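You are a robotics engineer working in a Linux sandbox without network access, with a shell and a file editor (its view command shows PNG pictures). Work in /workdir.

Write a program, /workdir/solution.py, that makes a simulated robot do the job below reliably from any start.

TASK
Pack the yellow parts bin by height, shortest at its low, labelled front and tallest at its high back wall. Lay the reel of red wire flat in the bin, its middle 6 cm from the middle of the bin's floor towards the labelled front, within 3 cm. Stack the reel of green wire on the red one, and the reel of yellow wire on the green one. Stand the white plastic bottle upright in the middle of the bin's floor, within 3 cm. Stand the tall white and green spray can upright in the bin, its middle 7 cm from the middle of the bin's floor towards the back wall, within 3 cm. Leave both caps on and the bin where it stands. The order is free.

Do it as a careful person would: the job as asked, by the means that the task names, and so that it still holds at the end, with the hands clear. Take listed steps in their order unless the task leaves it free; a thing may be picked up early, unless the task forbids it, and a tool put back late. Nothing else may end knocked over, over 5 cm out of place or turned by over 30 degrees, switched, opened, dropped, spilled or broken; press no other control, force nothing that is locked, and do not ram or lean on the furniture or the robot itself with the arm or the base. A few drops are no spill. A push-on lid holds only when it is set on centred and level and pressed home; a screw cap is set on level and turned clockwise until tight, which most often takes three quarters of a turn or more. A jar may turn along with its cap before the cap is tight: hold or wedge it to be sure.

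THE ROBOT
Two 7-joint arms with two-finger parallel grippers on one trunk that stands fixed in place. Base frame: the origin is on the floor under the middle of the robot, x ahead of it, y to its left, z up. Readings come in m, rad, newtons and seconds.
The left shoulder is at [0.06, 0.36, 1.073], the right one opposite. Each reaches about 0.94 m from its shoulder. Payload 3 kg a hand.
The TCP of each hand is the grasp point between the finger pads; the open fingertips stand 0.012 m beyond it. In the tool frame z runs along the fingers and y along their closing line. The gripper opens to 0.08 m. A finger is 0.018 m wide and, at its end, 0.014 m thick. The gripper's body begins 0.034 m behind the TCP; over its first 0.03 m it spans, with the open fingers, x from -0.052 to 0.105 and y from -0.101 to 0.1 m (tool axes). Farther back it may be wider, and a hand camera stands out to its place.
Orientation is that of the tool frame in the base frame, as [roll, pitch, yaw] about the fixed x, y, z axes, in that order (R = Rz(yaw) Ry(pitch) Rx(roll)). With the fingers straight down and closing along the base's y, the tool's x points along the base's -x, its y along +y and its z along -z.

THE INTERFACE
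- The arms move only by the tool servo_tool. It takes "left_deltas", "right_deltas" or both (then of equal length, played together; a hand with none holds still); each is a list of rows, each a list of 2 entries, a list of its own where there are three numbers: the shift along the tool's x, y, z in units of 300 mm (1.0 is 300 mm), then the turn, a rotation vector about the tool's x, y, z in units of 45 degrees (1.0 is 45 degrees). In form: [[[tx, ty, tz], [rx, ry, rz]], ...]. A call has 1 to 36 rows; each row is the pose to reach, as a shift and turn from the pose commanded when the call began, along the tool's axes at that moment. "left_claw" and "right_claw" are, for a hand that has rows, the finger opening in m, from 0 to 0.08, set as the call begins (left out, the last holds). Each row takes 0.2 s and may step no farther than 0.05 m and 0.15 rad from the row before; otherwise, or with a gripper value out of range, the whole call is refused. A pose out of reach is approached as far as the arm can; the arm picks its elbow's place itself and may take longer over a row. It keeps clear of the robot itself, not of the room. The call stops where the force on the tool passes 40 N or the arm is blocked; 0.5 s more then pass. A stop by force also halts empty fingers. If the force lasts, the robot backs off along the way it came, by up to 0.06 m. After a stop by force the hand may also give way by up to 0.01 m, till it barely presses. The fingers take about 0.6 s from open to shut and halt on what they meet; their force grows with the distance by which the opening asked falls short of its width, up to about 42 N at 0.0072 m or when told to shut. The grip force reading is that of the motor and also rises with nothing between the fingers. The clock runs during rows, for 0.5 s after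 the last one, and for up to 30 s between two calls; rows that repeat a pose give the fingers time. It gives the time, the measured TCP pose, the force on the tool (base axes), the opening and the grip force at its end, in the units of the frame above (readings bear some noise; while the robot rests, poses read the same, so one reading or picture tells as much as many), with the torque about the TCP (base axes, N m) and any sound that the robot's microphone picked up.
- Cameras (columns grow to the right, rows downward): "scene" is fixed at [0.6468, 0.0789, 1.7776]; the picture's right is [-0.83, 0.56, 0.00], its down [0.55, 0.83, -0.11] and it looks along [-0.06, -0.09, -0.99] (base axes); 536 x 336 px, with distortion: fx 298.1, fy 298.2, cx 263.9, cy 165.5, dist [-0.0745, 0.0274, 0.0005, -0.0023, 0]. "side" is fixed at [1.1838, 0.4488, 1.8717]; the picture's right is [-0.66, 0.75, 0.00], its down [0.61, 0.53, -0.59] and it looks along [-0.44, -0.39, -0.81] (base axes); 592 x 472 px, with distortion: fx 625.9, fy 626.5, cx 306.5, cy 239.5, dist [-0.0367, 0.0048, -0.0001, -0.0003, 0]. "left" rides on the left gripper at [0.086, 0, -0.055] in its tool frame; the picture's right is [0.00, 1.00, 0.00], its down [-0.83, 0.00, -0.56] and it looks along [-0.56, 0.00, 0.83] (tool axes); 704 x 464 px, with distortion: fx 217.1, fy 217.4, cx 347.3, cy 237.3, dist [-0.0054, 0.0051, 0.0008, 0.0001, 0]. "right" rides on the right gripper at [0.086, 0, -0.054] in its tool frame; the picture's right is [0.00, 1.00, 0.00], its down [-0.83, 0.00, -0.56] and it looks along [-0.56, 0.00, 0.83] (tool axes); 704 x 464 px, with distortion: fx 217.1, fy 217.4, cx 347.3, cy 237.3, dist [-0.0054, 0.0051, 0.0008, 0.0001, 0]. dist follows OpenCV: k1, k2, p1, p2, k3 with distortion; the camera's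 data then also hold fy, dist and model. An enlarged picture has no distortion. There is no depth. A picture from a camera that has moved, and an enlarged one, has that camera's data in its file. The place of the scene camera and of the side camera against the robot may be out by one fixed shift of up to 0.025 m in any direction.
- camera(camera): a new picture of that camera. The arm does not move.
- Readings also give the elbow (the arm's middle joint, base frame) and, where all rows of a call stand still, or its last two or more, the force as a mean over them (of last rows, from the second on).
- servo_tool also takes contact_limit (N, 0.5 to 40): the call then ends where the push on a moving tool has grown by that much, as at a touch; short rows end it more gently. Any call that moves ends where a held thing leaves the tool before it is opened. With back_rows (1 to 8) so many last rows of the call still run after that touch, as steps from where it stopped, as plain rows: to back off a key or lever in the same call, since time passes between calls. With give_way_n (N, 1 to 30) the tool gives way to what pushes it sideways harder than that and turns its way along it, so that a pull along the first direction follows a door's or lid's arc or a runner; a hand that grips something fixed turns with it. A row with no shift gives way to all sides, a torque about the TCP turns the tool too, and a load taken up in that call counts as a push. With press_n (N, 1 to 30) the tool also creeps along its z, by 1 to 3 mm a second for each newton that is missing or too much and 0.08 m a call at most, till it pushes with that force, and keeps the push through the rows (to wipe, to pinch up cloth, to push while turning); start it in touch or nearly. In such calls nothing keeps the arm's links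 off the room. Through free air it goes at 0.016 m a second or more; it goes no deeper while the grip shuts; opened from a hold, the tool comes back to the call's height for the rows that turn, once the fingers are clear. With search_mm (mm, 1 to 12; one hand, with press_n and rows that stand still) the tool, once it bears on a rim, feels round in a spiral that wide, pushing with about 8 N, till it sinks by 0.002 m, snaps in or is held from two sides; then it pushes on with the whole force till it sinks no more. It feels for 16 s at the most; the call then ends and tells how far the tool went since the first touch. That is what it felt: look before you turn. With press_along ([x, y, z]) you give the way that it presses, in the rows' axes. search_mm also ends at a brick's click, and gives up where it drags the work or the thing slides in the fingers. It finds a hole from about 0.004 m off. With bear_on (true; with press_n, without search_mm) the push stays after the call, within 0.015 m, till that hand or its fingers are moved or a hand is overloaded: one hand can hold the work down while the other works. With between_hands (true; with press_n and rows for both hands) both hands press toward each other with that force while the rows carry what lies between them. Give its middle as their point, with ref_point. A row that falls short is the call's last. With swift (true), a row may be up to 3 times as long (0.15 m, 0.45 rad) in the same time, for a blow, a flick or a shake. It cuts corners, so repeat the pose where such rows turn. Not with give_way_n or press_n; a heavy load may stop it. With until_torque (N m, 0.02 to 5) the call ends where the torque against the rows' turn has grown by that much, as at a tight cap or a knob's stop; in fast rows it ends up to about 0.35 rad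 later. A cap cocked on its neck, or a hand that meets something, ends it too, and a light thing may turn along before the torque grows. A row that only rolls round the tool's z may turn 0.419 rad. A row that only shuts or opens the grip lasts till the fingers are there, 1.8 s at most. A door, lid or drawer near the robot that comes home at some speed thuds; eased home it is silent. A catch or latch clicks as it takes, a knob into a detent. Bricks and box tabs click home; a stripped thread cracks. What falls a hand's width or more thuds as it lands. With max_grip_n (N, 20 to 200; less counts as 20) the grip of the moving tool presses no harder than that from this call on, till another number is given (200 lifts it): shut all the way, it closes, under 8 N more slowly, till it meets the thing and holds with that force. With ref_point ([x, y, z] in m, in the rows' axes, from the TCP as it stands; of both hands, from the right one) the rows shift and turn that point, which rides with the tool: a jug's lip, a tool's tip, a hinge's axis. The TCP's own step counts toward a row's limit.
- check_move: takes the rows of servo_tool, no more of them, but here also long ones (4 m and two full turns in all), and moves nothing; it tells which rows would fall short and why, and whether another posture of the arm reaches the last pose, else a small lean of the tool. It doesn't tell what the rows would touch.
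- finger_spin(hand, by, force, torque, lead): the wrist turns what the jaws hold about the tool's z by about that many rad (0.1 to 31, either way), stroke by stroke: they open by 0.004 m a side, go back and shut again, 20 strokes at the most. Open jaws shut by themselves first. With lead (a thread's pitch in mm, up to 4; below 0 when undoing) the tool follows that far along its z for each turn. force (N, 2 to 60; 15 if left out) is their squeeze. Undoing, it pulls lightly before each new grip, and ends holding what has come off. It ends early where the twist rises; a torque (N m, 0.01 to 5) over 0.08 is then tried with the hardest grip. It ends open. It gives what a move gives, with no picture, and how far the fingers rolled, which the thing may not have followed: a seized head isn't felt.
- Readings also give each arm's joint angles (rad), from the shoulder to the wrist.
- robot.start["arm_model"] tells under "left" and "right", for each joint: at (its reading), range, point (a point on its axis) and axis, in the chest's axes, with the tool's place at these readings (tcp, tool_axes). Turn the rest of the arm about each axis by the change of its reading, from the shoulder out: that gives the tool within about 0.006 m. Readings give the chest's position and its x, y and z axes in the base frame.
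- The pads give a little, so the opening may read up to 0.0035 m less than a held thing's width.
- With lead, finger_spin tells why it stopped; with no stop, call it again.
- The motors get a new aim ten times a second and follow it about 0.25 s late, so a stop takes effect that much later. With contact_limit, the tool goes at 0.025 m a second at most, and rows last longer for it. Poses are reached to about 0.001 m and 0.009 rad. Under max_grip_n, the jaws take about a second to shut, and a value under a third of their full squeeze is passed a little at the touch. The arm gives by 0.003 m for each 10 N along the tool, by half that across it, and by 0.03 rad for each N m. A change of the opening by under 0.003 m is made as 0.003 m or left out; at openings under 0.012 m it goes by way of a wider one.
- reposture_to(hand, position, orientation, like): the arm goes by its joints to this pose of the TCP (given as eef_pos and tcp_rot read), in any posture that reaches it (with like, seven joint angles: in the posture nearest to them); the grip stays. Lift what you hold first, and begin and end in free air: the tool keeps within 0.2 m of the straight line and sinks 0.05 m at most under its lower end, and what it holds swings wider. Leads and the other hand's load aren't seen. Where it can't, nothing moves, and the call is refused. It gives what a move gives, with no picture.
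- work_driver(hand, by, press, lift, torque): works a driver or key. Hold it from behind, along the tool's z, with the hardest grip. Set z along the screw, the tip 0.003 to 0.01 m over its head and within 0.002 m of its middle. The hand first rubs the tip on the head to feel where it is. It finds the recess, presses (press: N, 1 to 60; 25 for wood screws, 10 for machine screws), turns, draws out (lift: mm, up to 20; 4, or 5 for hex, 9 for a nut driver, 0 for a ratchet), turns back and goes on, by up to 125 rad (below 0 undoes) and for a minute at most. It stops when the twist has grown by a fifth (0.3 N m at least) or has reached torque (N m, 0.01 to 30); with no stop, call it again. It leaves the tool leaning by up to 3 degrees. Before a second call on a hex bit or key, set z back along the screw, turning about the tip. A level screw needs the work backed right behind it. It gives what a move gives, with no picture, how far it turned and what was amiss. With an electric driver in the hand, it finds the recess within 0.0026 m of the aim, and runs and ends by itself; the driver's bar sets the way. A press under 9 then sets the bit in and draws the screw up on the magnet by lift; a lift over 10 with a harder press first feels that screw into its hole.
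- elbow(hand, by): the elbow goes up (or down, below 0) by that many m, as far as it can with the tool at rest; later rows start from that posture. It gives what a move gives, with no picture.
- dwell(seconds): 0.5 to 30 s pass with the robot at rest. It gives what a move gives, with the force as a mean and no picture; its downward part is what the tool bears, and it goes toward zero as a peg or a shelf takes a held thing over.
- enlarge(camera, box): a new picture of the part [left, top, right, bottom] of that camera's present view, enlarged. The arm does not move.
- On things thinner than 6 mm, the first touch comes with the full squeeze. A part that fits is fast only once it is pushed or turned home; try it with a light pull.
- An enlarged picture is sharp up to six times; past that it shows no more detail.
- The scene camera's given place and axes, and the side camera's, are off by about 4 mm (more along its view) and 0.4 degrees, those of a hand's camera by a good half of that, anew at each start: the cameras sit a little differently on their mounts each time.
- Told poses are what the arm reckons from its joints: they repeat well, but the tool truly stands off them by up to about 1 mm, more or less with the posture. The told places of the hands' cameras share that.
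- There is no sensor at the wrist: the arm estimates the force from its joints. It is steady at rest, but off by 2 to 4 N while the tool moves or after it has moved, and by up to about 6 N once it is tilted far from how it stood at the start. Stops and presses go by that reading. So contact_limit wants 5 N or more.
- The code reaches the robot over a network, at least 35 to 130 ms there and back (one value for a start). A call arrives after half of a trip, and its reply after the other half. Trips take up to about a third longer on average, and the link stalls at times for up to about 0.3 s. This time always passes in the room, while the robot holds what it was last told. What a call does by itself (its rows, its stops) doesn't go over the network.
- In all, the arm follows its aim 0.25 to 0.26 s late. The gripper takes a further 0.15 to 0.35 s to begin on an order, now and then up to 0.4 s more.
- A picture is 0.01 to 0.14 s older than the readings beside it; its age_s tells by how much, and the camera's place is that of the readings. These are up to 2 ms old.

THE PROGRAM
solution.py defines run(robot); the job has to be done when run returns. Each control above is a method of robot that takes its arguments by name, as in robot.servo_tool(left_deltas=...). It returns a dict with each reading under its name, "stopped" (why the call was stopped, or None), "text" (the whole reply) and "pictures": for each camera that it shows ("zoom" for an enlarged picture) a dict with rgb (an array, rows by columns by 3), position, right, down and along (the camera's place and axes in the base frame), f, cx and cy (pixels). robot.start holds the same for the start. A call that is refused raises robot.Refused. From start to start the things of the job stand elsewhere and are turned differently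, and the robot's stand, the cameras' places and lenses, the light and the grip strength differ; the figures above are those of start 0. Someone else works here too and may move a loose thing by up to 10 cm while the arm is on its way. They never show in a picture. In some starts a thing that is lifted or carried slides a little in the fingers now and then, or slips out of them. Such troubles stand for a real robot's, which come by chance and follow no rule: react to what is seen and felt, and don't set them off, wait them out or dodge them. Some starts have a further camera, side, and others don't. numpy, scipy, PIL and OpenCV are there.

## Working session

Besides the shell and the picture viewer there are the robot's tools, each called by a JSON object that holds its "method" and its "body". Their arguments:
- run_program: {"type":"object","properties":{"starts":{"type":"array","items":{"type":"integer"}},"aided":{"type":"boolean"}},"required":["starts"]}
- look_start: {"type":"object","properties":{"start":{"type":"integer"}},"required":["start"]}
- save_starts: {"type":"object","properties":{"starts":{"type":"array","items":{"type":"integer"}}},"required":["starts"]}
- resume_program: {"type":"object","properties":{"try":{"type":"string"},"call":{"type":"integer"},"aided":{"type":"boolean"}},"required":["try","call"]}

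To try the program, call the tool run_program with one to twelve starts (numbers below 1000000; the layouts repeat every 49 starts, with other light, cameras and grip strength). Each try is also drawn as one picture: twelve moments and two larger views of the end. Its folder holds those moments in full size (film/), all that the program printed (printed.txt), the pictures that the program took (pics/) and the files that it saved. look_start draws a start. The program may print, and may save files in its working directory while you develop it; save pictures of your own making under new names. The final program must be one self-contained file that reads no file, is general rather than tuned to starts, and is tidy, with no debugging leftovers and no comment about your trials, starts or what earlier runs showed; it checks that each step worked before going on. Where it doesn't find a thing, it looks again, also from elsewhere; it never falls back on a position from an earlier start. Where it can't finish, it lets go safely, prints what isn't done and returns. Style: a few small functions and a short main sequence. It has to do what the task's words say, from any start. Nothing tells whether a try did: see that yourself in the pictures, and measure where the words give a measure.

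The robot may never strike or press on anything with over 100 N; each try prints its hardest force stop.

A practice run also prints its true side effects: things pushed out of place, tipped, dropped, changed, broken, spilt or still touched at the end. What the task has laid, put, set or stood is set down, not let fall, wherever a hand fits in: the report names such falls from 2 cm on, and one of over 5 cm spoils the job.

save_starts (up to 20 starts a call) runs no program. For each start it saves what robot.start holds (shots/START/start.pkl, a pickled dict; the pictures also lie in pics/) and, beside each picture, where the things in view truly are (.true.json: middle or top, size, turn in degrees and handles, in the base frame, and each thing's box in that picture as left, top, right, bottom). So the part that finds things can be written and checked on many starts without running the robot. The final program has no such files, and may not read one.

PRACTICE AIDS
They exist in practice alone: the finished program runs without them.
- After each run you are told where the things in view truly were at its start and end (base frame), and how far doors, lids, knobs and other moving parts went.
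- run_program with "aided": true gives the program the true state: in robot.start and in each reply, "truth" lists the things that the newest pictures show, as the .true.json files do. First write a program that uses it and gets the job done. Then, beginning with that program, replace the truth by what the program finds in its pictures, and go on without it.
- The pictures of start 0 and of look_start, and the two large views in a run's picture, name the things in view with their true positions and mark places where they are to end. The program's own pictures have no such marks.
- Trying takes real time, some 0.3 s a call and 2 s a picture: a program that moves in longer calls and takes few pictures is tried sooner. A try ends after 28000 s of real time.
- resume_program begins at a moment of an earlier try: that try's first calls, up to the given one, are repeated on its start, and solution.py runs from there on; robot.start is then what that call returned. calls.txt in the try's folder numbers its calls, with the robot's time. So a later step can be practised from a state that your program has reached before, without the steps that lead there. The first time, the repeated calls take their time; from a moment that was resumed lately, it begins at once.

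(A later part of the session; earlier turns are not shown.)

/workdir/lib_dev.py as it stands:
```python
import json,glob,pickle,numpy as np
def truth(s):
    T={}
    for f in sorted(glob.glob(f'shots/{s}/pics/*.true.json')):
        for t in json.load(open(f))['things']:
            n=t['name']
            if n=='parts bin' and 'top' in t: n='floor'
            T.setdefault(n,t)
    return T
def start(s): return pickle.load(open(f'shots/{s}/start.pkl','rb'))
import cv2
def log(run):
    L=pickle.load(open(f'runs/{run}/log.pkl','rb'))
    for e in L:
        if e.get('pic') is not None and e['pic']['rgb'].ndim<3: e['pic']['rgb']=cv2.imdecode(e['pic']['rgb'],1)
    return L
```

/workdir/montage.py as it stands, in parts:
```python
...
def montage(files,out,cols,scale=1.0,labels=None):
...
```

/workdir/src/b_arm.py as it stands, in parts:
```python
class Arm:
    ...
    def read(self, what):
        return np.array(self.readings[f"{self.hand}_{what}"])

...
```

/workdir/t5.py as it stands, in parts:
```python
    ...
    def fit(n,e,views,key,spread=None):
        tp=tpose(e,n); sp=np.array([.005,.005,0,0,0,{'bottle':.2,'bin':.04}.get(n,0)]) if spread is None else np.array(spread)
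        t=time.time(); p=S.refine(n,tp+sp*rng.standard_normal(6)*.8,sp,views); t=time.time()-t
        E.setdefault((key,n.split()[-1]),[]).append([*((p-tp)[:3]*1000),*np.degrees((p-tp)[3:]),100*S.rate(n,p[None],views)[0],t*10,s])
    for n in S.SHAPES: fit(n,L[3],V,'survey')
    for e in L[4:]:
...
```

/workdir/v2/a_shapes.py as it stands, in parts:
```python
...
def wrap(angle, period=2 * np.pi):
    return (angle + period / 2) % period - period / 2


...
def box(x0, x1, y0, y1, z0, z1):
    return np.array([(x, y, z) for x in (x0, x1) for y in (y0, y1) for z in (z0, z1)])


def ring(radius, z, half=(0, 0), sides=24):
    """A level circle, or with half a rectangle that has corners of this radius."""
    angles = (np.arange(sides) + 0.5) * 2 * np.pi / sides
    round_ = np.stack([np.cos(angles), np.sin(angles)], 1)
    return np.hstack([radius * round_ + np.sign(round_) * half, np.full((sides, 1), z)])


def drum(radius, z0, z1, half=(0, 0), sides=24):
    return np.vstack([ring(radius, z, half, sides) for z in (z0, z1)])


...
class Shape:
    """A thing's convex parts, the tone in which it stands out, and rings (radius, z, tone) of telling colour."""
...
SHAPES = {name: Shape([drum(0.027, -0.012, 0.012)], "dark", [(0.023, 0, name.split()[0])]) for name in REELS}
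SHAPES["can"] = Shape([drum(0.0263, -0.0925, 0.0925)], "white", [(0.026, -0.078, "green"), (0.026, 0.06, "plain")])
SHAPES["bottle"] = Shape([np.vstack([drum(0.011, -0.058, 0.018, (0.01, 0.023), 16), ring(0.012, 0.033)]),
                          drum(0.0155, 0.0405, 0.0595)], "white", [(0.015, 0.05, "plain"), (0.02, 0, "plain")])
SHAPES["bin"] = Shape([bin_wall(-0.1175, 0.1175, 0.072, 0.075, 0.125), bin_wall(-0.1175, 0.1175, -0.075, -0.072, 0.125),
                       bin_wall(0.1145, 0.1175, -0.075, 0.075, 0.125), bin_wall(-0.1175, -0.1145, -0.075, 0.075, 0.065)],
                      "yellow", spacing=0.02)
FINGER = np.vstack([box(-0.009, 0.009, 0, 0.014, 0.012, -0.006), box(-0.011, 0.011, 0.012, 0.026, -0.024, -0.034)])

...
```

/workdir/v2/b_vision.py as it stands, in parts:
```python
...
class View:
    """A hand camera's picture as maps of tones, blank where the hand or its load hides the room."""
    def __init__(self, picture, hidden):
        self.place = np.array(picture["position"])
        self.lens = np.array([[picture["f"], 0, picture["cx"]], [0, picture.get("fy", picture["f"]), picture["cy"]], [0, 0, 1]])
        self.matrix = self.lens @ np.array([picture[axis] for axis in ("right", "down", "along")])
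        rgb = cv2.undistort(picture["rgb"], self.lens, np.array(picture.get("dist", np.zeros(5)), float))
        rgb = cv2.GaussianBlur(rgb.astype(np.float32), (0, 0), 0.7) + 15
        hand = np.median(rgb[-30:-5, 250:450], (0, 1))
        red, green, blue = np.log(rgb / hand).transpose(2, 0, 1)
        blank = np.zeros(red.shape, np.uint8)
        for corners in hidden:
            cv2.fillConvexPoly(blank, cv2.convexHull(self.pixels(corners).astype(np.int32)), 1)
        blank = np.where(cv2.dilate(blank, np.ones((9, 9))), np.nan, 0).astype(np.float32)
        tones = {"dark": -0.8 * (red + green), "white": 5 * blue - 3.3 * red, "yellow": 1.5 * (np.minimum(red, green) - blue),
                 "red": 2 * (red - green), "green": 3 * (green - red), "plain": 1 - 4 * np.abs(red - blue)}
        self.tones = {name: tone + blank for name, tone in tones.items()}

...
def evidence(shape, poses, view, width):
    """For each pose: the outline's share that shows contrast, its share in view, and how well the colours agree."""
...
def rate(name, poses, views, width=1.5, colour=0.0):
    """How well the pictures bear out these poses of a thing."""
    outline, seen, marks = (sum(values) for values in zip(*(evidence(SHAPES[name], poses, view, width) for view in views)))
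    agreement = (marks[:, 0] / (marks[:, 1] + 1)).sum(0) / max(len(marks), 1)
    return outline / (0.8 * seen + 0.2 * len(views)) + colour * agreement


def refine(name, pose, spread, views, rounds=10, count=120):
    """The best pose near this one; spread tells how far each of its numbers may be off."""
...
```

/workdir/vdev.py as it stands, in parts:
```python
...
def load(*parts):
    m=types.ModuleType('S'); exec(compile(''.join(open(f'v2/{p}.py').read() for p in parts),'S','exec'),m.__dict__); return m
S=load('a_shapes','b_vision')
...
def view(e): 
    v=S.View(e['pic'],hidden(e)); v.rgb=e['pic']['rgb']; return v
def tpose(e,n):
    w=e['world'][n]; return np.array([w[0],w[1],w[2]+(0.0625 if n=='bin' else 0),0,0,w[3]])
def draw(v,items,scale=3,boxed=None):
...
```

View /workdir/dev/m0.png

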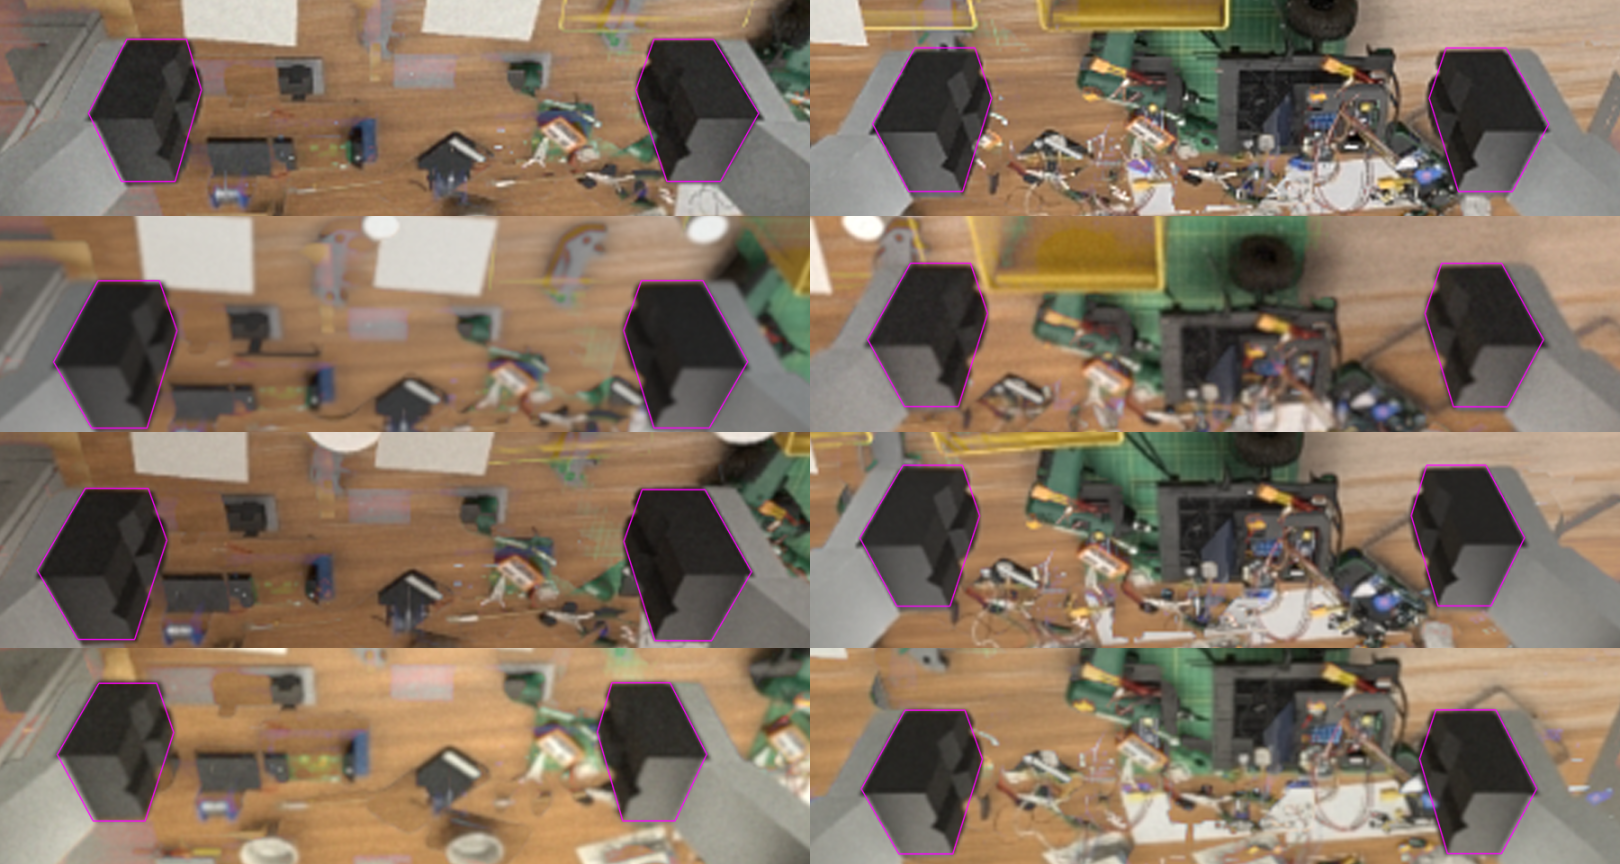

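```bash
cd /workdir && python3 - <<'E'
s=open('v2/a_shapes.py').read()
s=s.replace('FINGER = np','''TIP = np.vstack([box(-0.009, 0.009, 0.04, 0.0493, -0.005, -0.005)[::2], box(-0.0068, 0.0068, 0.04, 0.05, 0.0107, 0.0107)[::2]])
SHAPES["fingertips"] = Shape([TIP, TIP * (1, -1, 1)], "dark", spacing=0.002)
FINGER = np''')
open('v2/a_shapes.py','w').write(s)
E
cat >> vdev.py <<'E'
THINGS=[*S.ORDER,'bin']
def frame(e):
    h=e['cam']; r=e['readings']; return np.array(r[h+'_eef_pos']),Rotation.from_euler('xyz',r[h+'_tcp_rot']).as_matrix()
def clog(run):
    L=log(run)
    for h in('right','left'):
        es=[e for e in L[:4] if e['cam']==h]; e=es[0]; p,R=frame(e)
        pic=dict(e['pic']); pic['position']=(pic['position']-p)@R
        for a in('right','down','along'): pic[a]=np.array(pic[a])@R
        pic['rgb']=np.max([x['pic']['rgb'] for x in es],0)
        d=-S.refine('fingertips',np.zeros(6),np.array([.003]*3+[0]*3),[S.View(pic,[])],14,200)[:3]
        for e in L:
            if e['cam']==h: e['pic']['position']=e['pic']['position']+frame(e)[1]@d
    return L
E
sed -i "s/L=log(/L=clog(/; s/for n in S.SHAPES: fit/for n in THINGS: fit/; s/\[\*((p-tp)\[:3\]\*1000)/[*((p-tp)[:3]*1000@S.turn(np.arctan2(-frame(e)[1][0,1],frame(e)[1][1,1])))/" t5.py && python3 t5.py
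```

```text
('survey', 'reel') 36 mean [-2.4 -1.3  0.   0.   0.   0. ] sd [1.5 1.6 0.  0.  0.  0. ] max [4.9 3.5 0.  0.  0.  0. ] rate [36. 49. 71.] t 0.8
('survey', 'bottle') 12 mean [ 5.4 -1.2  0.   0.   0.   0.3] sd [1.3 1.8 0.  0.  0.  3.9] max [7.9 3.  0.  0.  0.  8.3] rate [30. 30. 41.] t 1.7
('survey', 'can') 12 mean [ 2.6 -1.5  0.   0.   0.   0. ] sd [1.8 1.6 0.  0.  0.  0. ] max [6.5 4.5 0.  0.  0.  0. ] rate [45. 55. 64.] t 1.4
('survey', 'bin') 12 mean [ 1.7 -1.2  0.   0.   0.   0.1] sd [1.4 1.3 0.  0.  0.  0.4] max [3.9 3.2 0.  0.  0.  0.8] rate [28. 29. 30.] t 2.7
('hover', 'reel') 43 mean [-1.  -0.3  0.   0.   0.   0. ] sd [1.3 1.1 0.  0.  0.  0. ] max [4.5 3.7 0.  0.  0.  0. ] rate [55. 61. 72.] t 0.2
('near', 'reel') 42 mean [ 0.1 -0.1  0.   0.   0.   0. ] sd [1.1 0.8 0.  0.  0.  0. ] max [3.2 3.  0.  0.  0.  0. ] rate [70. 76. 81.] t 0.2
('at', 'reel') 41 mean [ 0.5 -0.   0.   0.   0.   0. ] sd [1.1 0.8 0.  0.  0.  0. ] max [3.  3.2 0.  0.  0.  0. ] rate [62. 71. 78.] t 0.2
('lifted', 'reel') 40 mean [ 1.4 -0.2 -1.3  0.   1.1  0. ] sd [1.3 1.  1.8 3.1 3.6 0. ] max [ 3.8  2.9  6.4  8.1 16.2  0. ] rate [53. 72. 84.] t 0.2
('over', 'bin') 11 mean [3.  0.2 0.  0.  0.  0. ] sd [1.4 0.9 0.  0.  0.  0.3] max [4.9 1.9 0.  0.  0.  0.6] rate [27. 27. 30.] t 0.7
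('done', 'reel') 29 mean [-1.6 -0.1  0.   0.   0.   0. ] sd [1.9 1.2 0.  0.  0.  0. ] max [6.2 3.6 0.  0.  0.  0. ] rate [53. 55. 78.] t 0.2
('done', 'bin') 10 mean [2.6 0.1 0.  0.  0.  0. ] sd [1.6 0.9 0.  0.  0.  0.4] max [4.9 1.6 0.  0.  0.  0.6] rate [34. 34. 36.] t 0.7
('hover', 'bottle') 9 mean [ 3.1  0.1  0.   0.   0.  -2.5] sd [1.4 1.3 0.  0.  0.  6.2] max [ 5.8  2.8  0.   0.   0.  13.3] rate [40. 40. 48.] t 0.4
('near', 'bottle') 9 mean [ 1.5 -0.1  0.   0.   0.   0.1] sd [0.5 0.9 0.  0.  0.  1.8] max [2.2 1.4 0.  0.  0.  3.3] rate [39. 42. 49.] t 0.4
('at', 'bottle') 9 mean [ 1.7 -0.  -0.   0.   0.  -0.3] sd [0.6 0.7 0.  0.  0.  1.9] max [2.5 1.2 0.  0.  0.  3.4] rate [39. 40. 46.] t 0.4
('lifted', 'bottle') 9 mean [ 1.8  0.2 -0.2  0.1  0.1  0.2] sd [0.9 0.9 1.  0.5 0.4 2.7] max [3.7 1.7 1.7 0.9 0.6 6.4] rate [44. 46. 51.] t 0.4
('done', 'bottle') 9 mean [ 6.6 -0.3  0.   0.   0.  -3.7] sd [ 1.7  1.1  0.   0.   0.  10.3] max [10.   2.5  0.   0.   0.  15.8] rate [62. 64. 69.] t 0.4
('hover', 'can') 8 mean [-0.2  0.3  0.   0.   0.   0. ] sd [0.6 0.8 0.  0.  0.  0. ] max [1.  2.1 0.  0.  0.  0. ] rate [55. 64. 86.] t 0.3
('near', 'can') 8 mean [-0.2  0.2  0.   0.   0.   0. ] sd [0.6 0.7 0.  0.  0.  0. ] max [1.5 1.4 0.  0.  0.  0. ] rate [55. 60. 81.] t 0.3
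('at', 'can') 8 mean [0.3 0.2 0.  0.  0.  0. ] sd [0.9 0.7 0.  0.  0.  0. ] max [2.3 1.1 0.  0.  0.  0. ] rate [30. 43. 67.] t 0.4
('lifted', 'can') 8 mean [-0.3 -0.4  1.1  0.1 -0.3  0. ] sd [0.6 1.3 3.6 0.6 0.8 0. ] max [1.1 3.3 7.3 1.  1.9 0. ] rate [54. 54. 67.] t 0.4
('done', 'can') 7 mean [0.5 0.3 0.  0.  0.  0. ] sd [2.  1.8 0.  0.  0.  0. ] max [3.7 3.3 0.  0.  0.  0. ] rate [66. 73. 91.] t 0.3
```

```bash
cd /workdir && python3 - <<'E'
s=open('v2/b_vision.py').read()
a=s.index("        red, green, blue = np.log"); b=s.index("        blank = np.zeros")
s=s[:a]+"        red, green, blue = (rgb * (hand.mean() / hand / np.percentile(rgb[::4, ::4, 0], 75)).astype(np.float32)).transpose(2, 0, 1)\n"+s[b:]
a=s.index("        tones = {"); b=s.index("        self.tones =")
s=s[:a]+'''        tones = {"dark": -1.5 * (red + green), "white": 7 * blue - 5 * red, "yellow": 3 * (1 - blue / np.minimum(red, green)),
                 "red": 2.5 * (1 - green / red), "green": 4 * (1 - red / green), "plain": 1 - 5 * np.abs(1 - blue / red)}
'''+s[b:]
open('v2/b_vision.py','w').write(s)
E
python3 t5.py | cut -c1-150
cat > t9.py <<'E'
from vdev import *
from scipy.optimize import minimize
np.set_printoptions(precision=1,suppress=True,linewidth=200)
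C=pickle.load(open('dev/cal.pkl','rb'))
I={'bin':[],'bottle':[],'can':[],'red reel':[]}
for s in (1,7,8,10,12,13):
    for e in log(f'006_start{s}'):
        if e['cam']!='right' or e['tag'] not in('survey','hover','near','done','lifted'): continue
        v=view(e); R=frame(e)[1]; d=C[s,'right']; v.place=v.place+R@d[:3]; v.matrix=v.matrix@Rotation.from_rotvec(R@d[3:]).as_matrix().T
        for n in I:
            if S.rate(n,tpose(e,n)[None],[v],3)[0]>.22 and len(I[n])<(s+2)*3:
                import copy; w=copy.copy(v); w.tones={k:v.tones[k] for k in [S.SHAPES[n].tone]}; I[n].append((tpose(e,n)[None],w))
def wall(u0,u1,v0,v1,top,t,H):
    c=S.box(u0,u1,v0,v1,0,top); c[:,:2]-=np.sign(c[:,:2])*t*(1-c[:,2:]/.125); return c-(0,0,.0625)
M={'bin':([117.5,75,125,65,4,4,117.5],lambda q:S.Shape([wall(-q[6],q[0],q[1]-.003,q[1],q[2],q[4:6],0),wall(-q[6],q[0],-q[1],.003-q[1],q[2],q[4:6],0),wall(q[0]-.003,q[0],-q[1],q[1],q[2],q[4:6],0),wall(-q[6],.003-q[6],-q[1],q[1],q[3],q[4:6],0)],'yellow',spacing=.02)),
'bottle':([11,-58,18,21,34,12,33,15.5,40.5,59.5,2],lambda q:S.Shape([np.vstack([S.ring(q[0]-q[10],q[1],(q[3]-q[0],q[4]-q[0]),16),S.drum(q[0],-.05,q[2],(q[3]-q[0],q[4]-q[0]),16),S.ring(q[5],q[6])]),S.drum(q[7],q[8],q[9])],'white')),
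'can':([26,26,-92.5,92.5],lambda q:S.Shape([np.vstack([S.ring(q[0],q[2]),S.ring(q[1],q[3])])],'white')),
'red reel':([27,-12,12],lambda q:S.Shape([S.drum(*q)],'dark'))}
for n,(q0,mk) in M.items():
    q0=np.array(q0,float)
    def f(q):
        try: sh=mk(q/1000)
        except Exception: return 1
        return -np.mean([S.evidence(sh,p,v,1.5)[0][0] for p,v in I[n]])+2e-5*((q-q0)**2).sum()
    r=minimize(f,q0,method='Nelder-Mead',options=dict(maxfev=250,initial_simplex=np.vstack([q0,q0+1.5*np.eye(len(q0))])));print(n,len(I[n]),r.x,round(f(q0),3),round(r.fun,3),flush=True)
E
python3 t9.py
```

```text
('survey', 'reel') 36 mean [-2.7 -1.4  0.   0.   0.   0. ] sd [1.4 1.8 0.  0.  0.  0. ] max [6.5 4.9 0.  0.  0.  0. ] rate [45. 54. 78.] t 0.7
('survey', 'bottle') 12 mean [ 5.3 -1.1 -0.   0.   0.  -0.4] sd [1.5 1.7 0.  0.  0.  4.3] max [8.5 3.7 0.  0.  0.  8.9] rate [31. 32. 45.] t 1.6
('survey', 'can') 12 mean [ 1.9 -1.1  0.   0.   0.   0. ] sd [1.5 1.6 0.  0.  0.  0. ] max [5.6 3.6 0.  0.  0.  0. ] rate [54. 61. 69.] t 1.3
('survey', 'bin') 12 mean [ 2.  -1.1  0.   0.   0.   0.1] sd [1.7 1.2 0.  0.  0.  0.5] max [4.9 3.1 0.  0.  0.  0.9] rate [33. 34. 36.] t 2.6
('hover', 'reel') 43 mean [-1.1 -0.3  0.   0.   0.   0. ] sd [1.3 1.1 0.  0.  0.  0. ] max [5. 4. 0. 0. 0. 0.] rate [62. 64. 74.] t 0.2
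('near', 'reel') 42 mean [-0.1 -0.1  0.   0.   0.   0. ] sd [1.2 0.8 0.  0.  0.  0. ] max [2.8 2.9 0.  0.  0.  0. ] rate [63. 66. 74.] t 0.2
('at', 'reel') 41 mean [ 0.3 -0.1  0.   0.   0.   0. ] sd [1.1 0.8 0.  0.  0.  0. ] max [2.8 2.9 0.  0.  0.  0. ] rate [50. 57. 64.] t 0.2
('lifted', 'reel') 40 mean [ 0.8 -0.  -0.6  0.7  0.6  0. ] sd [1.3 0.9 2.4 2.6 2.3 0. ] max [ 3.7  2.7 11.8  7.7  6.1  0. ] rate [49. 70. 79.] t 0.2
('over', 'bin') 11 mean [2.4 0.  0.  0.  0.  0. ] sd [1.3 1.  0.  0.  0.  0.5] max [4.3 2.  0.  0.  0.  0.9] rate [27. 28. 30.] t 0.7
('done', 'reel') 29 mean [-1.6 -0.1  0.   0.   0.   0. ] sd [1.8 1.2 0.  0.  0.  0. ] max [5.4 3.9 0.  0.  0.  0. ] rate [51. 52. 82.] t 0.2
('done', 'bin') 10 mean [ 2. -0.  0.  0.  0.  0.] sd [1.7 0.9 0.  0.  0.  0.5] max [4.6 1.5 0.  0.  0.  0.9] rate [35. 37. 38.] t 0.7
('hover', 'bottle') 9 mean [ 4.3 -0.4  0.   0.   0.  -7.6] sd [ 1.6  1.2  0.   0.   0.  10. ] max [ 7.2  2.6  0.   0.   0.  21.6] rate [43. 46. 49.] t
('near', 'bottle') 9 mean [ 1.5 -0.1  0.   0.   0.  -0.4] sd [0.6 1.1 0.  0.  0.  1.9] max [2.5 1.8 0.  0.  0.  3. ] rate [39. 41. 48.] t 0.4
('at', 'bottle') 9 mean [ 1.5 -0.1 -0.   0.   0.   0.1] sd [0.6 0.8 0.  0.  0.  2.3] max [2.5 1.2 0.  0.  0.  3.4] rate [36. 37. 43.] t 0.4
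('lifted', 'bottle') 9 mean [ 2.   0.   0.2 -0.4 -0.4  0.1] sd [1.3 1.1 1.4 1.2 1.3 2.7] max [4.7 1.9 3.2 3.4 4.  6.7] rate [41. 45. 53.] t 0.4
('done', 'bottle') 9 mean [ 6.2 -0.7  0.   0.   0.  -3.1] sd [ 2.   1.2  0.   0.   0.  12.8] max [10.2  2.8  0.   0.   0.  23.1] rate [57. 57. 62.] t 
('hover', 'can') 8 mean [-0.5  0.3  0.   0.   0.   0. ] sd [0.4 0.8 0.  0.  0.  0. ] max [1.  1.8 0.  0.  0.  0. ] rate [59. 68. 86.] t 0.3
('near', 'can') 8 mean [-0.4  0.   0.   0.   0.   0. ] sd [0.5 0.6 0.  0.  0.  0. ] max [1.3 1.2 0.  0.  0.  0. ] rate [59. 61. 78.] t 0.3
('at', 'can') 8 mean [0.  0.1 0.  0.  0.  0. ] sd [0.4 0.6 0.  0.  0.  0. ] max [0.8 0.9 0.  0.  0.  0. ] rate [32. 50. 62.] t 0.3
('lifted', 'can') 8 mean [-0.3  0.1  1.  -0.2 -0.4  0. ] sd [0.6 0.7 3.5 0.7 0.9 0. ] max [1.5 1.3 6.7 1.6 2.4 0. ] rate [57. 59. 66.] t 0.3
('done', 'can') 7 mean [-0.4  0.3  0.   0.   0.  -0. ] sd [1.5 1.3 0.  0.  0.  0. ] max [3.  2.1 0.  0.  0.  0. ] rate [72. 72. 90.] t 0.3
bin 45 [118.6  76.1 122.1  68.1   3.7   4.3 117.3] -0.25 -0.258
bottle 45 [ 10.4 -57.5  20.5  20.2  33.    9.   27.4  15.3  59.8  59.2  -0.3] -0.389 -0.477
can 45 [ 26.5  25.8 -86.1  91.4] -0.507 -0.52
red reel 45 [ 26.8 -11.6  11.7] -0.699 -0.706
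```

```bash
cd /workdir && sed -i 's|"white": 7 \* blue - 5 \* red|"white": 7 * blue / red + 0.7 * blue|' v2/b_vision.py && sed -i 's/drum(0.011, -0.058, 0.018, (0.01, 0.023), 16), ring(0.012, 0.033)/drum(0.0105, -0.0575, 0.019, (0.01, 0.023), 16), ring(0.011, 0.031)/; s/drum(0.0263, -0.0925, 0.0925)/drum(0.0262, -0.0905, 0.0915)/' v2/a_shapes.py && python3 t5.py | grep -E "bottle|can" | cut -c1-160
cat > t4.py <<'E'
from vdev import *
ims=[]
for s in (7,8):
  L=clog(f'006_start{s}')
  for e in [L[0],L[2]]+[e for e in L if e['name']=='bottle' and e['tag'] in('hover','done')][-2:]:
    v=view(e); n='bottle'; ims.append(draw(v,[(n,tpose(e,n),(255,0,255))],4,380))
    v.rgb=np.repeat((np.nan_to_num(v.tones['white'])*40-100).clip(0,255).astype(np.uint8)[...,None],3,2); ims.append(draw(v,[(n,tpose(e,n),(255,0,255))],4,380))
montage(ims[:12],'dev/m0.png',4)
E
python3 t4.py
```

```text
('survey', 'bottle') 12 mean [ 3.4 -0.8  0.   0.   0.  -1.3] sd [1.9 1.9 0.  0.  0.  5.5] max [ 6.4  3.5  0.   0.   0.  10.7] rate [30. 34. 48.] t 1.6
('survey', 'can') 12 mean [ 0.8 -1.   0.   0.   0.   0. ] sd [1.2 1.3 0.  0.  0.  0. ] max [3.1 3.9 0.  0.  0.  0. ] rate [59. 64. 74.] t 1.3
('hover', 'bottle') 9 mean [ 3.8 -0.5  0.   0.   0.  -7. ] sd [2.  1.6 0.  0.  0.  9.8] max [ 7.5  3.4  0.   0.   0.  19.6] rate [38. 40. 46.] t 0.4
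('near', 'bottle') 9 mean [ 1.  -0.   0.   0.   0.   0.8] sd [0.6 0.9 0.  0.  0.  2. ] max [2.2 1.4 0.  0.  0.  4.2] rate [38. 39. 46.] t 0.4
('at', 'bottle') 9 mean [ 0.7 -0.  -0.   0.   0.   0.3] sd [0.6 0.8 0.  0.  0.  2.3] max [1.6 1.  0.  0.  0.  4.2] rate [38. 41. 44.] t 0.4
('lifted', 'bottle') 9 mean [ 1.2 -0.3 -0.1  0.3  0.7  0.5] sd [1.7 1.1 1.3 1.  1.3 2.3] max [4.4 2.2 3.  2.  4.  4.5] rate [42. 43. 50.] t 0.4
('done', 'bottle') 9 mean [ 6.1 -0.5 -0.   0.   0.  -3. ] sd [ 1.7  1.2  0.   0.   0.  10.2] max [ 9.6  2.6  0.   0.   0.  16.5] rate [61. 63. 67.] t 0.4
('hover', 'can') 8 mean [-0.6  0.3  0.   0.   0.   0. ] sd [0.7 0.8 0.  0.  0.  0. ] max [2.  1.9 0.  0.  0.  0. ] rate [63. 74. 84.] t 0.3
('near', 'can') 8 mean [-0.1  0.1  0.   0.   0.   0. ] sd [0.5 0.7 0.  0.  0.  0. ] max [0.9 1.3 0.  0.  0.  0. ] rate [67. 68. 81.] t 0.3
('at', 'can') 8 mean [ 0.1  0.1  0.   0.   0.  -0. ] sd [0.5 0.6 0.  0.  0.  0. ] max [1.1 1.  0.  0.  0.  0. ] rate [41. 58. 71.] t 0.3
('lifted', 'can') 8 mean [-0.6  0.   4.2 -0.2 -0.6  0. ] sd [0.5 0.7 4.7 0.6 0.7 0. ] max [ 1.5  1.3 14.   1.5  2.3  0. ] rate [56. 59. 71.] t 0.3
('done', 'can') 7 mean [ 1.   0.4  0.   0.   0.  -0. ] sd [3.3 1.3 0.  0.  0.  0. ] max [7.9 2.  0.  0.  0.  0. ] rate [65. 76. 89.] t 0.3
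```

View /workdir/dev/m0.png

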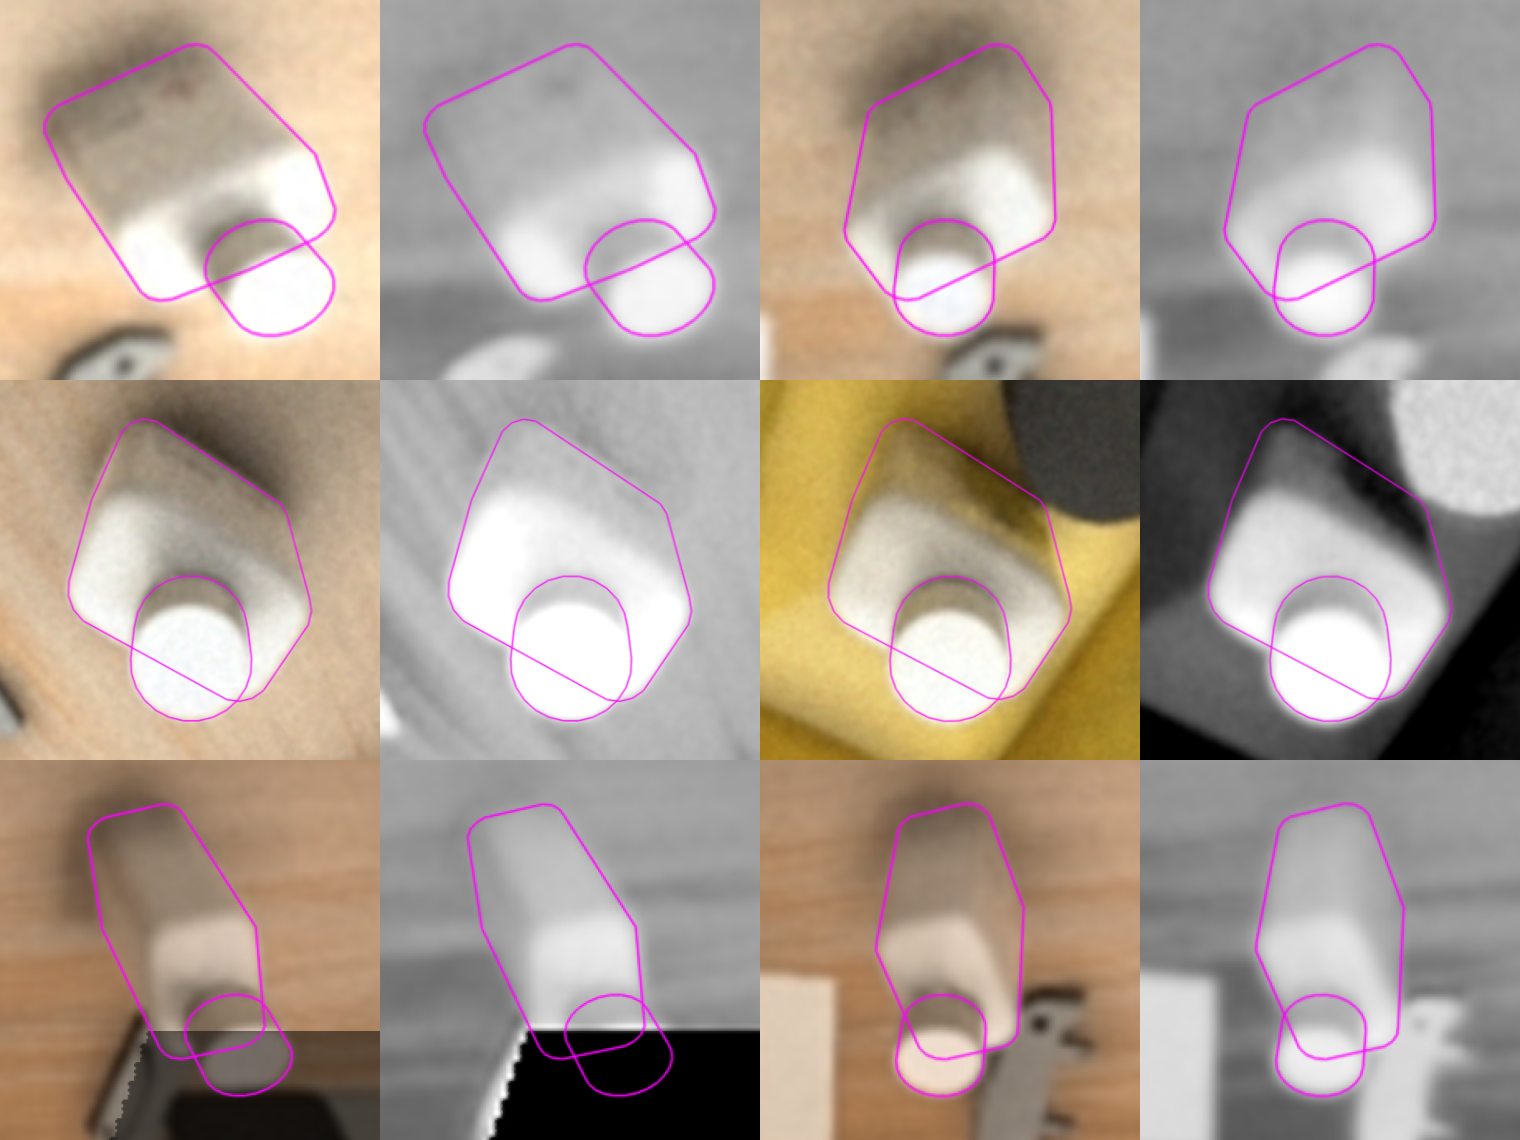

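```bash
cd /workdir && python3 - <<'E'
s=open('v2/a_shapes.py').read()
a=s.index('SHAPES["can"]'); b=s.index('SHAPES["bin"]')
s=s[:a]+'''SHAPES["can"] = Shape([drum(0.0262, z, 0.0915) for z in (-0.0915, 0.09)], "white", [(0.026, -0.078, "green"), (0.026, 0.06, "plain")])
SHAPES["bottle"] = Shape([np.vstack([drum(0.0105, z, 0.02, (0.01, 0.023), 16), ring(0.011, 0.031)]) for z in (-0.0585, 0.017)]
                         + [drum(0.0155, z, 0.0595, sides=16) for z in (0.0405, 0.058)], "white", [(0.015, 0.05, "plain"), (0.02, 0, "plain")])
'''+s[b:]
open('v2/a_shapes.py','w').write(s)
E
python3 t5.py | grep -E "bottle|can" | cut -c1-160
cat > t10.py <<'E'
from vdev import *
np.set_printoptions(precision=2,suppress=True,linewidth=200)
def grid(n,step):
    spins={'bin':np.arange(24)*np.pi/12,'bottle':np.arange(4)*np.pi/4}.get(n,[0])
    z=S.BENCH+S.SHAPES[n].height/2
    return np.array([(x,y,z,0,0,a) for x in np.arange(.5,.95,step) for y in np.arange(-.7,.6,step) for a in spins])
for s in (0,1,4,5,7,8,9,10,11,12,13,14):
    L=clog(f'006_start{s}'); V=[view(e) for e in L[:4]]; o=f'{s:2d}'
    for n in THINGS:
        t=time.time(); P=grid(n,{'bin':.03,'bottle':.015,'can':.015}.get(n,.015))
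        r=np.concatenate([S.rate(n,p,V,{'bin':10}.get(n,5),.5) for p in np.array_split(P,len(P)//500+1)])
        tp=tpose(L[3],n); near=(np.linalg.norm(P[:,:2]-tp[:2],axis=1)<.03)&((abs(S.wrap(P[:,5]-tp[5]))<.5)|(n!='bin'))
        o+=f' | {n[:3]} {r[near].max():.2f} {r[~near].max():.2f} {time.time()-t:.0f}s'
    print(o,flush=True)
E
python3 t10.py
```

```text
('survey', 'bottle') 12 mean [ 1.3 -0.3  0.   0.   0.  -0.5] sd [1.6 1.6 0.  0.  0.  6.1] max [ 4.3  3.5  0.   0.   0.  13.2] rate [46. 47. 53.] t 2.4
('survey', 'can') 12 mean [ 1.1 -0.9  0.   0.   0.   0. ] sd [1.4 1.4 0.  0.  0.  0. ] max [4.1 3.5 0.  0.  0.  0. ] rate [62. 62. 72.] t 1.8
('hover', 'bottle') 9 mean [ 1.7 -0.5  0.   0.   0.  -2.1] sd [1.  1.4 0.  0.  0.  4.9] max [ 2.8  2.8  0.   0.   0.  10.3] rate [50. 50. 52.] t 0.6
('near', 'bottle') 9 mean [ 0.8 -0.  -0.   0.   0.   0. ] sd [0.4 1.  0.  0.  0.  2.4] max [1.3 1.7 0.  0.  0.  4.6] rate [44. 46. 50.] t 0.6
('at', 'bottle') 9 mean [ 1.1  0.1  0.   0.   0.  -0.1] sd [0.6 1.  0.  0.  0.  1.5] max [1.9 1.6 0.  0.  0.  3.2] rate [37. 39. 43.] t 0.6
('lifted', 'bottle') 9 mean [ 0.7 -0.1  0.2 -0.   0.5 -0.6] sd [1.4 1.1 1.1 0.8 1.2 2.7] max [2.8 2.  2.1 2.1 2.3 6. ] rate [30. 38. 43.] t 0.6
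('done', 'bottle') 9 mean [ 4.  -0.3  0.   0.   0.  -5.1] sd [ 1.1  1.2  0.   0.   0.  11.4] max [ 5.5  2.4  0.   0.   0.  17.5] rate [58. 58. 66.] t 0.6
('hover', 'can') 8 mean [-0.3  0.4  0.   0.   0.   0. ] sd [0.6 0.8 0.  0.  0.  0. ] max [1.3 1.8 0.  0.  0.  0. ] rate [51. 67. 82.] t 0.5
('near', 'can') 8 mean [0.2 0.2 0.  0.  0.  0. ] sd [1.2 0.6 0.  0.  0.  0. ] max [2.9 1.3 0.  0.  0.  0. ] rate [56. 59. 77.] t 0.5
('at', 'can') 8 mean [-0.1  0.1  0.   0.   0.   0. ] sd [0.5 0.5 0.  0.  0.  0. ] max [1. 1. 0. 0. 0. 0.] rate [30. 49. 63.] t 0.5
('lifted', 'can') 8 mean [-0.8 -0.2  2.6  0.  -0.7  0. ] sd [0.5 0.9 3.8 0.7 1.  0. ] max [1.7 1.7 9.3 1.3 2.5 0. ] rate [48. 50. 53.] t 0.5
('done', 'can') 7 mean [ 0.7  0.3  0.   0.   0.  -0. ] sd [3.7 1.1 0.  0.  0.  0. ] max [8.8 1.7 0.  0.  0.  0. ] rate [51. 67. 85.] t 0.5
 0 | red 1.26 0.93 0s | gre 1.27 1.01 0s | yel 1.19 0.92 0s | bot 0.97 0.90 2s | can 1.10 0.74 0s | bin 0.48 0.45 4s
 1 | red 1.34 0.86 0s | gre 0.94 1.02 0s | yel 1.06 1.00 0s | bot 0.89 0.91 2s | can 1.11 0.73 0s | bin 0.47 0.46 3s
 4 | red 1.25 0.97 0s | gre 0.92 1.04 0s | yel 1.24 0.93 0s | bot 1.07 0.79 2s | can 0.92 0.88 0s | bin 0.46 0.44 4s
 5 | red 1.27 0.92 0s | gre 1.29 0.97 0s | yel 1.13 0.95 0s | bot 0.90 0.83 2s | can 1.11 0.74 0s | bin 0.49 0.50 4s
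 7 | red 1.32 0.92 0s | gre 1.25 1.03 0s | yel 0.93 0.96 0s | bot 0.98 0.86 2s | can 1.04 0.74 0s | bin 0.49 0.46 4s
 8 | red 1.33 0.93 0s | gre 1.32 1.04 0s | yel 1.09 0.99 0s | bot 0.97 1.00 2s | can 1.13 0.74 0s | bin 0.48 0.48 3s
 9 | red 1.32 1.04 0s | gre 1.33 0.96 0s | yel 1.33 0.97 0s | bot 1.03 0.83 2s | can 0.93 0.77 0s | bin 0.45 0.44 4s
10 | red 1.35 1.08 0s | gre 1.39 1.02 0s | yel 1.29 0.95 0s | bot 0.83 0.95 2s | can 1.10 0.78 0s | bin 0.46 0.43 4s
11 | red 1.27 0.87 0s | gre 1.09 0.96 0s | yel 1.10 1.00 0s | bot 0.98 0.95 2s | can 1.11 0.75 0s | bin 0.47 0.44 4s
12 | red 1.36 1.04 0s | gre 0.87 0.99 0s | yel 1.32 0.97 0s | bot 0.98 0.87 2s | can 1.16 0.79 0s | bin 0.48 0.45 3s
13 | red 1.24 1.05 0s | gre 1.33 0.97 0s | yel 1.30 0.95 0s | bot 0.96 0.79 2s | can 0.94 0.76 0s | bin 0.47 0.42 4s
14 | red 1.32 1.02 0s | gre 0.91 1.01 0s | yel 1.34 0.95 0s | bot 0.99 0.85 2s | can 1.00 0.76 0s | bin 0.48 0.45 4s
```

```bash
cd /workdir && tail -c 900 runs/006_start14/printed.txt; echo; tail -8 runs/006_start14/calls.txt | cut -c1-150; cp solution.py dev/solution_aided2.py; printf 'def run(robot):\n    robot.dwell(seconds=1)\n' > solution.py
```

```text
ol's z of: [2.793, -3.142]
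chest position: [-0.0001, 0.0, 1.0731]
chest axes: [[1.0, 0.0001, 0.0002], [-0.0001, 1.0, 0.0001], [-0.0002, -0.0001, 1.0]]
heard: thud
stopped in row 14 (right hand): the held thing left the tool; the commanded pose is now the measured one
  lost   t=31 rel [  10    4 -245] tilt 0 z 0.2606 gap 0.0 stopped in row 14 (right hand): the held thing left the tool; the commanded pose is now th 
NOPLAN red reel {'red reel': array([0.651     , 0.027     , 0.776     , 2.58308729, 0.        ]), 'green reel': array([ 0.657     , -0.111     ,  0.772     ,  1.13446401,  0.        ]), 'yellow reel': array([0.683     , 0.366     , 0.772     , 0.13962634, 0.        ]), 'bottle': array([ 0.754     , -0.162     ,  0.8195    ,  1.13446401,  0.        ]), 'can': array([ 0.766     , -0.237     ,  0.852     ,  4.59021593,  0.        ]), 'bin': array([0.71, 0.05, 0.76, 0.  , 0.  ])}

20 27.8 s servo_tool
21 31.1 s servo_tool
22 31.2 s camera
23 33.8 s dwell
24 33.9 s camera
25 34.0 s camera
26 38.7 s servo_tool
27 38.8 s camera
```

{"method": "resume_program", "body": {"try": "006_start14", "call": 23}}

```text
start 14: the program ran to its end; ended at 35 s after 1 calls; force stops 0; side effects: none; picture: runs/008_start14/film.png
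truly, at the start (base frame, m): red wire reel middle [0.652, -0.239, 0.772], turned -154.0 degrees; parts bin top [0.71, 0.05, 0.764], turned -90.0 degrees; green wire reel middle [0.657, -0.111, 0.772], turned -25.0 degrees; yellow wire reel middle [0.683, 0.366, 0.772], turned -82.0 degrees; alcohol bottle middle [0.754, -0.162, 0.818], turned -25.0 degrees; activator can middle [0.766, -0.237, 0.837], turned 173.0 degrees; can cap middle [0.766, -0.237, 0.92], turned 173.0 degrees; lid middle [0.754, -0.162, 0.87], turned -25.0 degrees; radio aerial middle [0.873, 0.173, 0.859], turned to 0.6 degrees (shut -45.0, open 3.0); motor lead middle [0.897, 0.235, 0.863], turned to -0.0 degrees (shut 0.0, open 60.0); cab door middle [0.891, 0.342, 0.862], turned to 0.0 degrees (shut 0.0, open 65.0); parts bin middle [0.71, 0.05, 0.822], turned -90.0 degrees; cooling fan middle [0.95, 0.297, 0.946], turned to 0.0 degrees (shut 0.0, open 360.0); video lead middle [0.949, 0.261, 0.935], turned to 0.0 degrees (shut -50.0, open 50.0); video loom middle [0.937, 0.249, 0.898], turned to -0.0 degrees (shut -25.0, open 25.0); battery socket middle [0.921, 0.207, 0.869], turned to 0.0 degrees (shut -25.0, open 0.0)
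truly, at the end (base frame, m): red wire reel middle [0.651, 0.027, 0.776], turned 58.0 degrees; parts bin top [0.71, 0.05, 0.764], turned -90.0 degrees; green wire reel middle [0.657, -0.111, 0.772], turned -25.0 degrees; yellow wire reel middle [0.683, 0.366, 0.772], turned -82.0 degrees; alcohol bottle middle [0.754, -0.162, 0.818], turned -25.0 degrees; activator can middle [0.766, -0.237, 0.837], turned 173.0 degrees; parts bin middle [0.71, 0.05, 0.822], turned -90.0 degrees; lid middle [0.754, -0.162, 0.87], turned -25.0 degrees; can cap middle [0.766, -0.237, 0.92], turned 173.0 degrees; radio aerial middle [0.873, 0.173, 0.859], turned to 0.6 degrees (shut -45.0, open 3.0); battery socket middle [0.921, 0.207, 0.869], turned to 0.0 degrees (shut -25.0, open 0.0); motor lead middle [0.897, 0.235, 0.863], turned to -0.0 degrees (shut 0.0, open 60.0); driver trigger middle [0.946, 0.035, 0.784], slid to -0.0 (shut 0.0, open 0.006); rear wheel middle [0.882, 0.218, 0.796], turned to 0.0 degrees (shut 0.0, open 360.0); cordless screwdriver middle [0.942, 0.041, 0.784], turned 70.0 degrees; tweezers middle [0.92, 0.103, 0.764], turned -90.0 degrees
truly, parts that move: radio aerial turns from -45 (shut) to 3 (open) degrees: 0.6 at the start, 0.6 to 0.6 on the way, 0.6 at the end; motor lead turns from 0 (shut) to 60 (open) degrees: -0 at the start, -0 to -0 on the way, -0 at the end; cab door turns from 0 (shut) to 65 (open) degrees: 0 at the start, 0 to 0 on the way, 0 at the end; cooling fan turns from 0 (shut) to 360 (open) degrees: 0 at the start, 0 to 0 on the way, 0 at the end; video lead turns from -50 (shut) to 50 (open) degrees: 0 at the start, 0 to 0 on the way, 0 at the end; video loom turns from -25 (shut) to 25 (open) degrees: -0 at the start, -0 to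 -0 on the way, -0 at the end; battery socket turns from -25 (shut) to 0 (open) degrees: 0 at the start, 0 to 0 on the way, 0 at the end; truck camera turns from 0 (shut) to 48 (open) degrees: -0 at the start, -0 to -0 on the way, -0 at the end
```

```bash
cd /workdir && cat > t4.py <<'E'
from vdev import *
ims=[]
L=clog('007_start14'); e=[e for e in L if e['tag']=='lost' and e['cam']=='right'][0]; ims.append(draw(view(e),[],1)); 
L=clog('006_start9')
for e in L:
    if e['tag']=='lost' and e['cam']!='scene': ims.append(draw(view(e),[],1))
L=clog('006_start4')
for e in L:
    if e['name']=='bottle' and e['tag']=='done': ims.append(draw(view(e),[],1))
montage(ims,'dev/m0.png',2)
E
python3 t4.py
```

```text
(no output)
```

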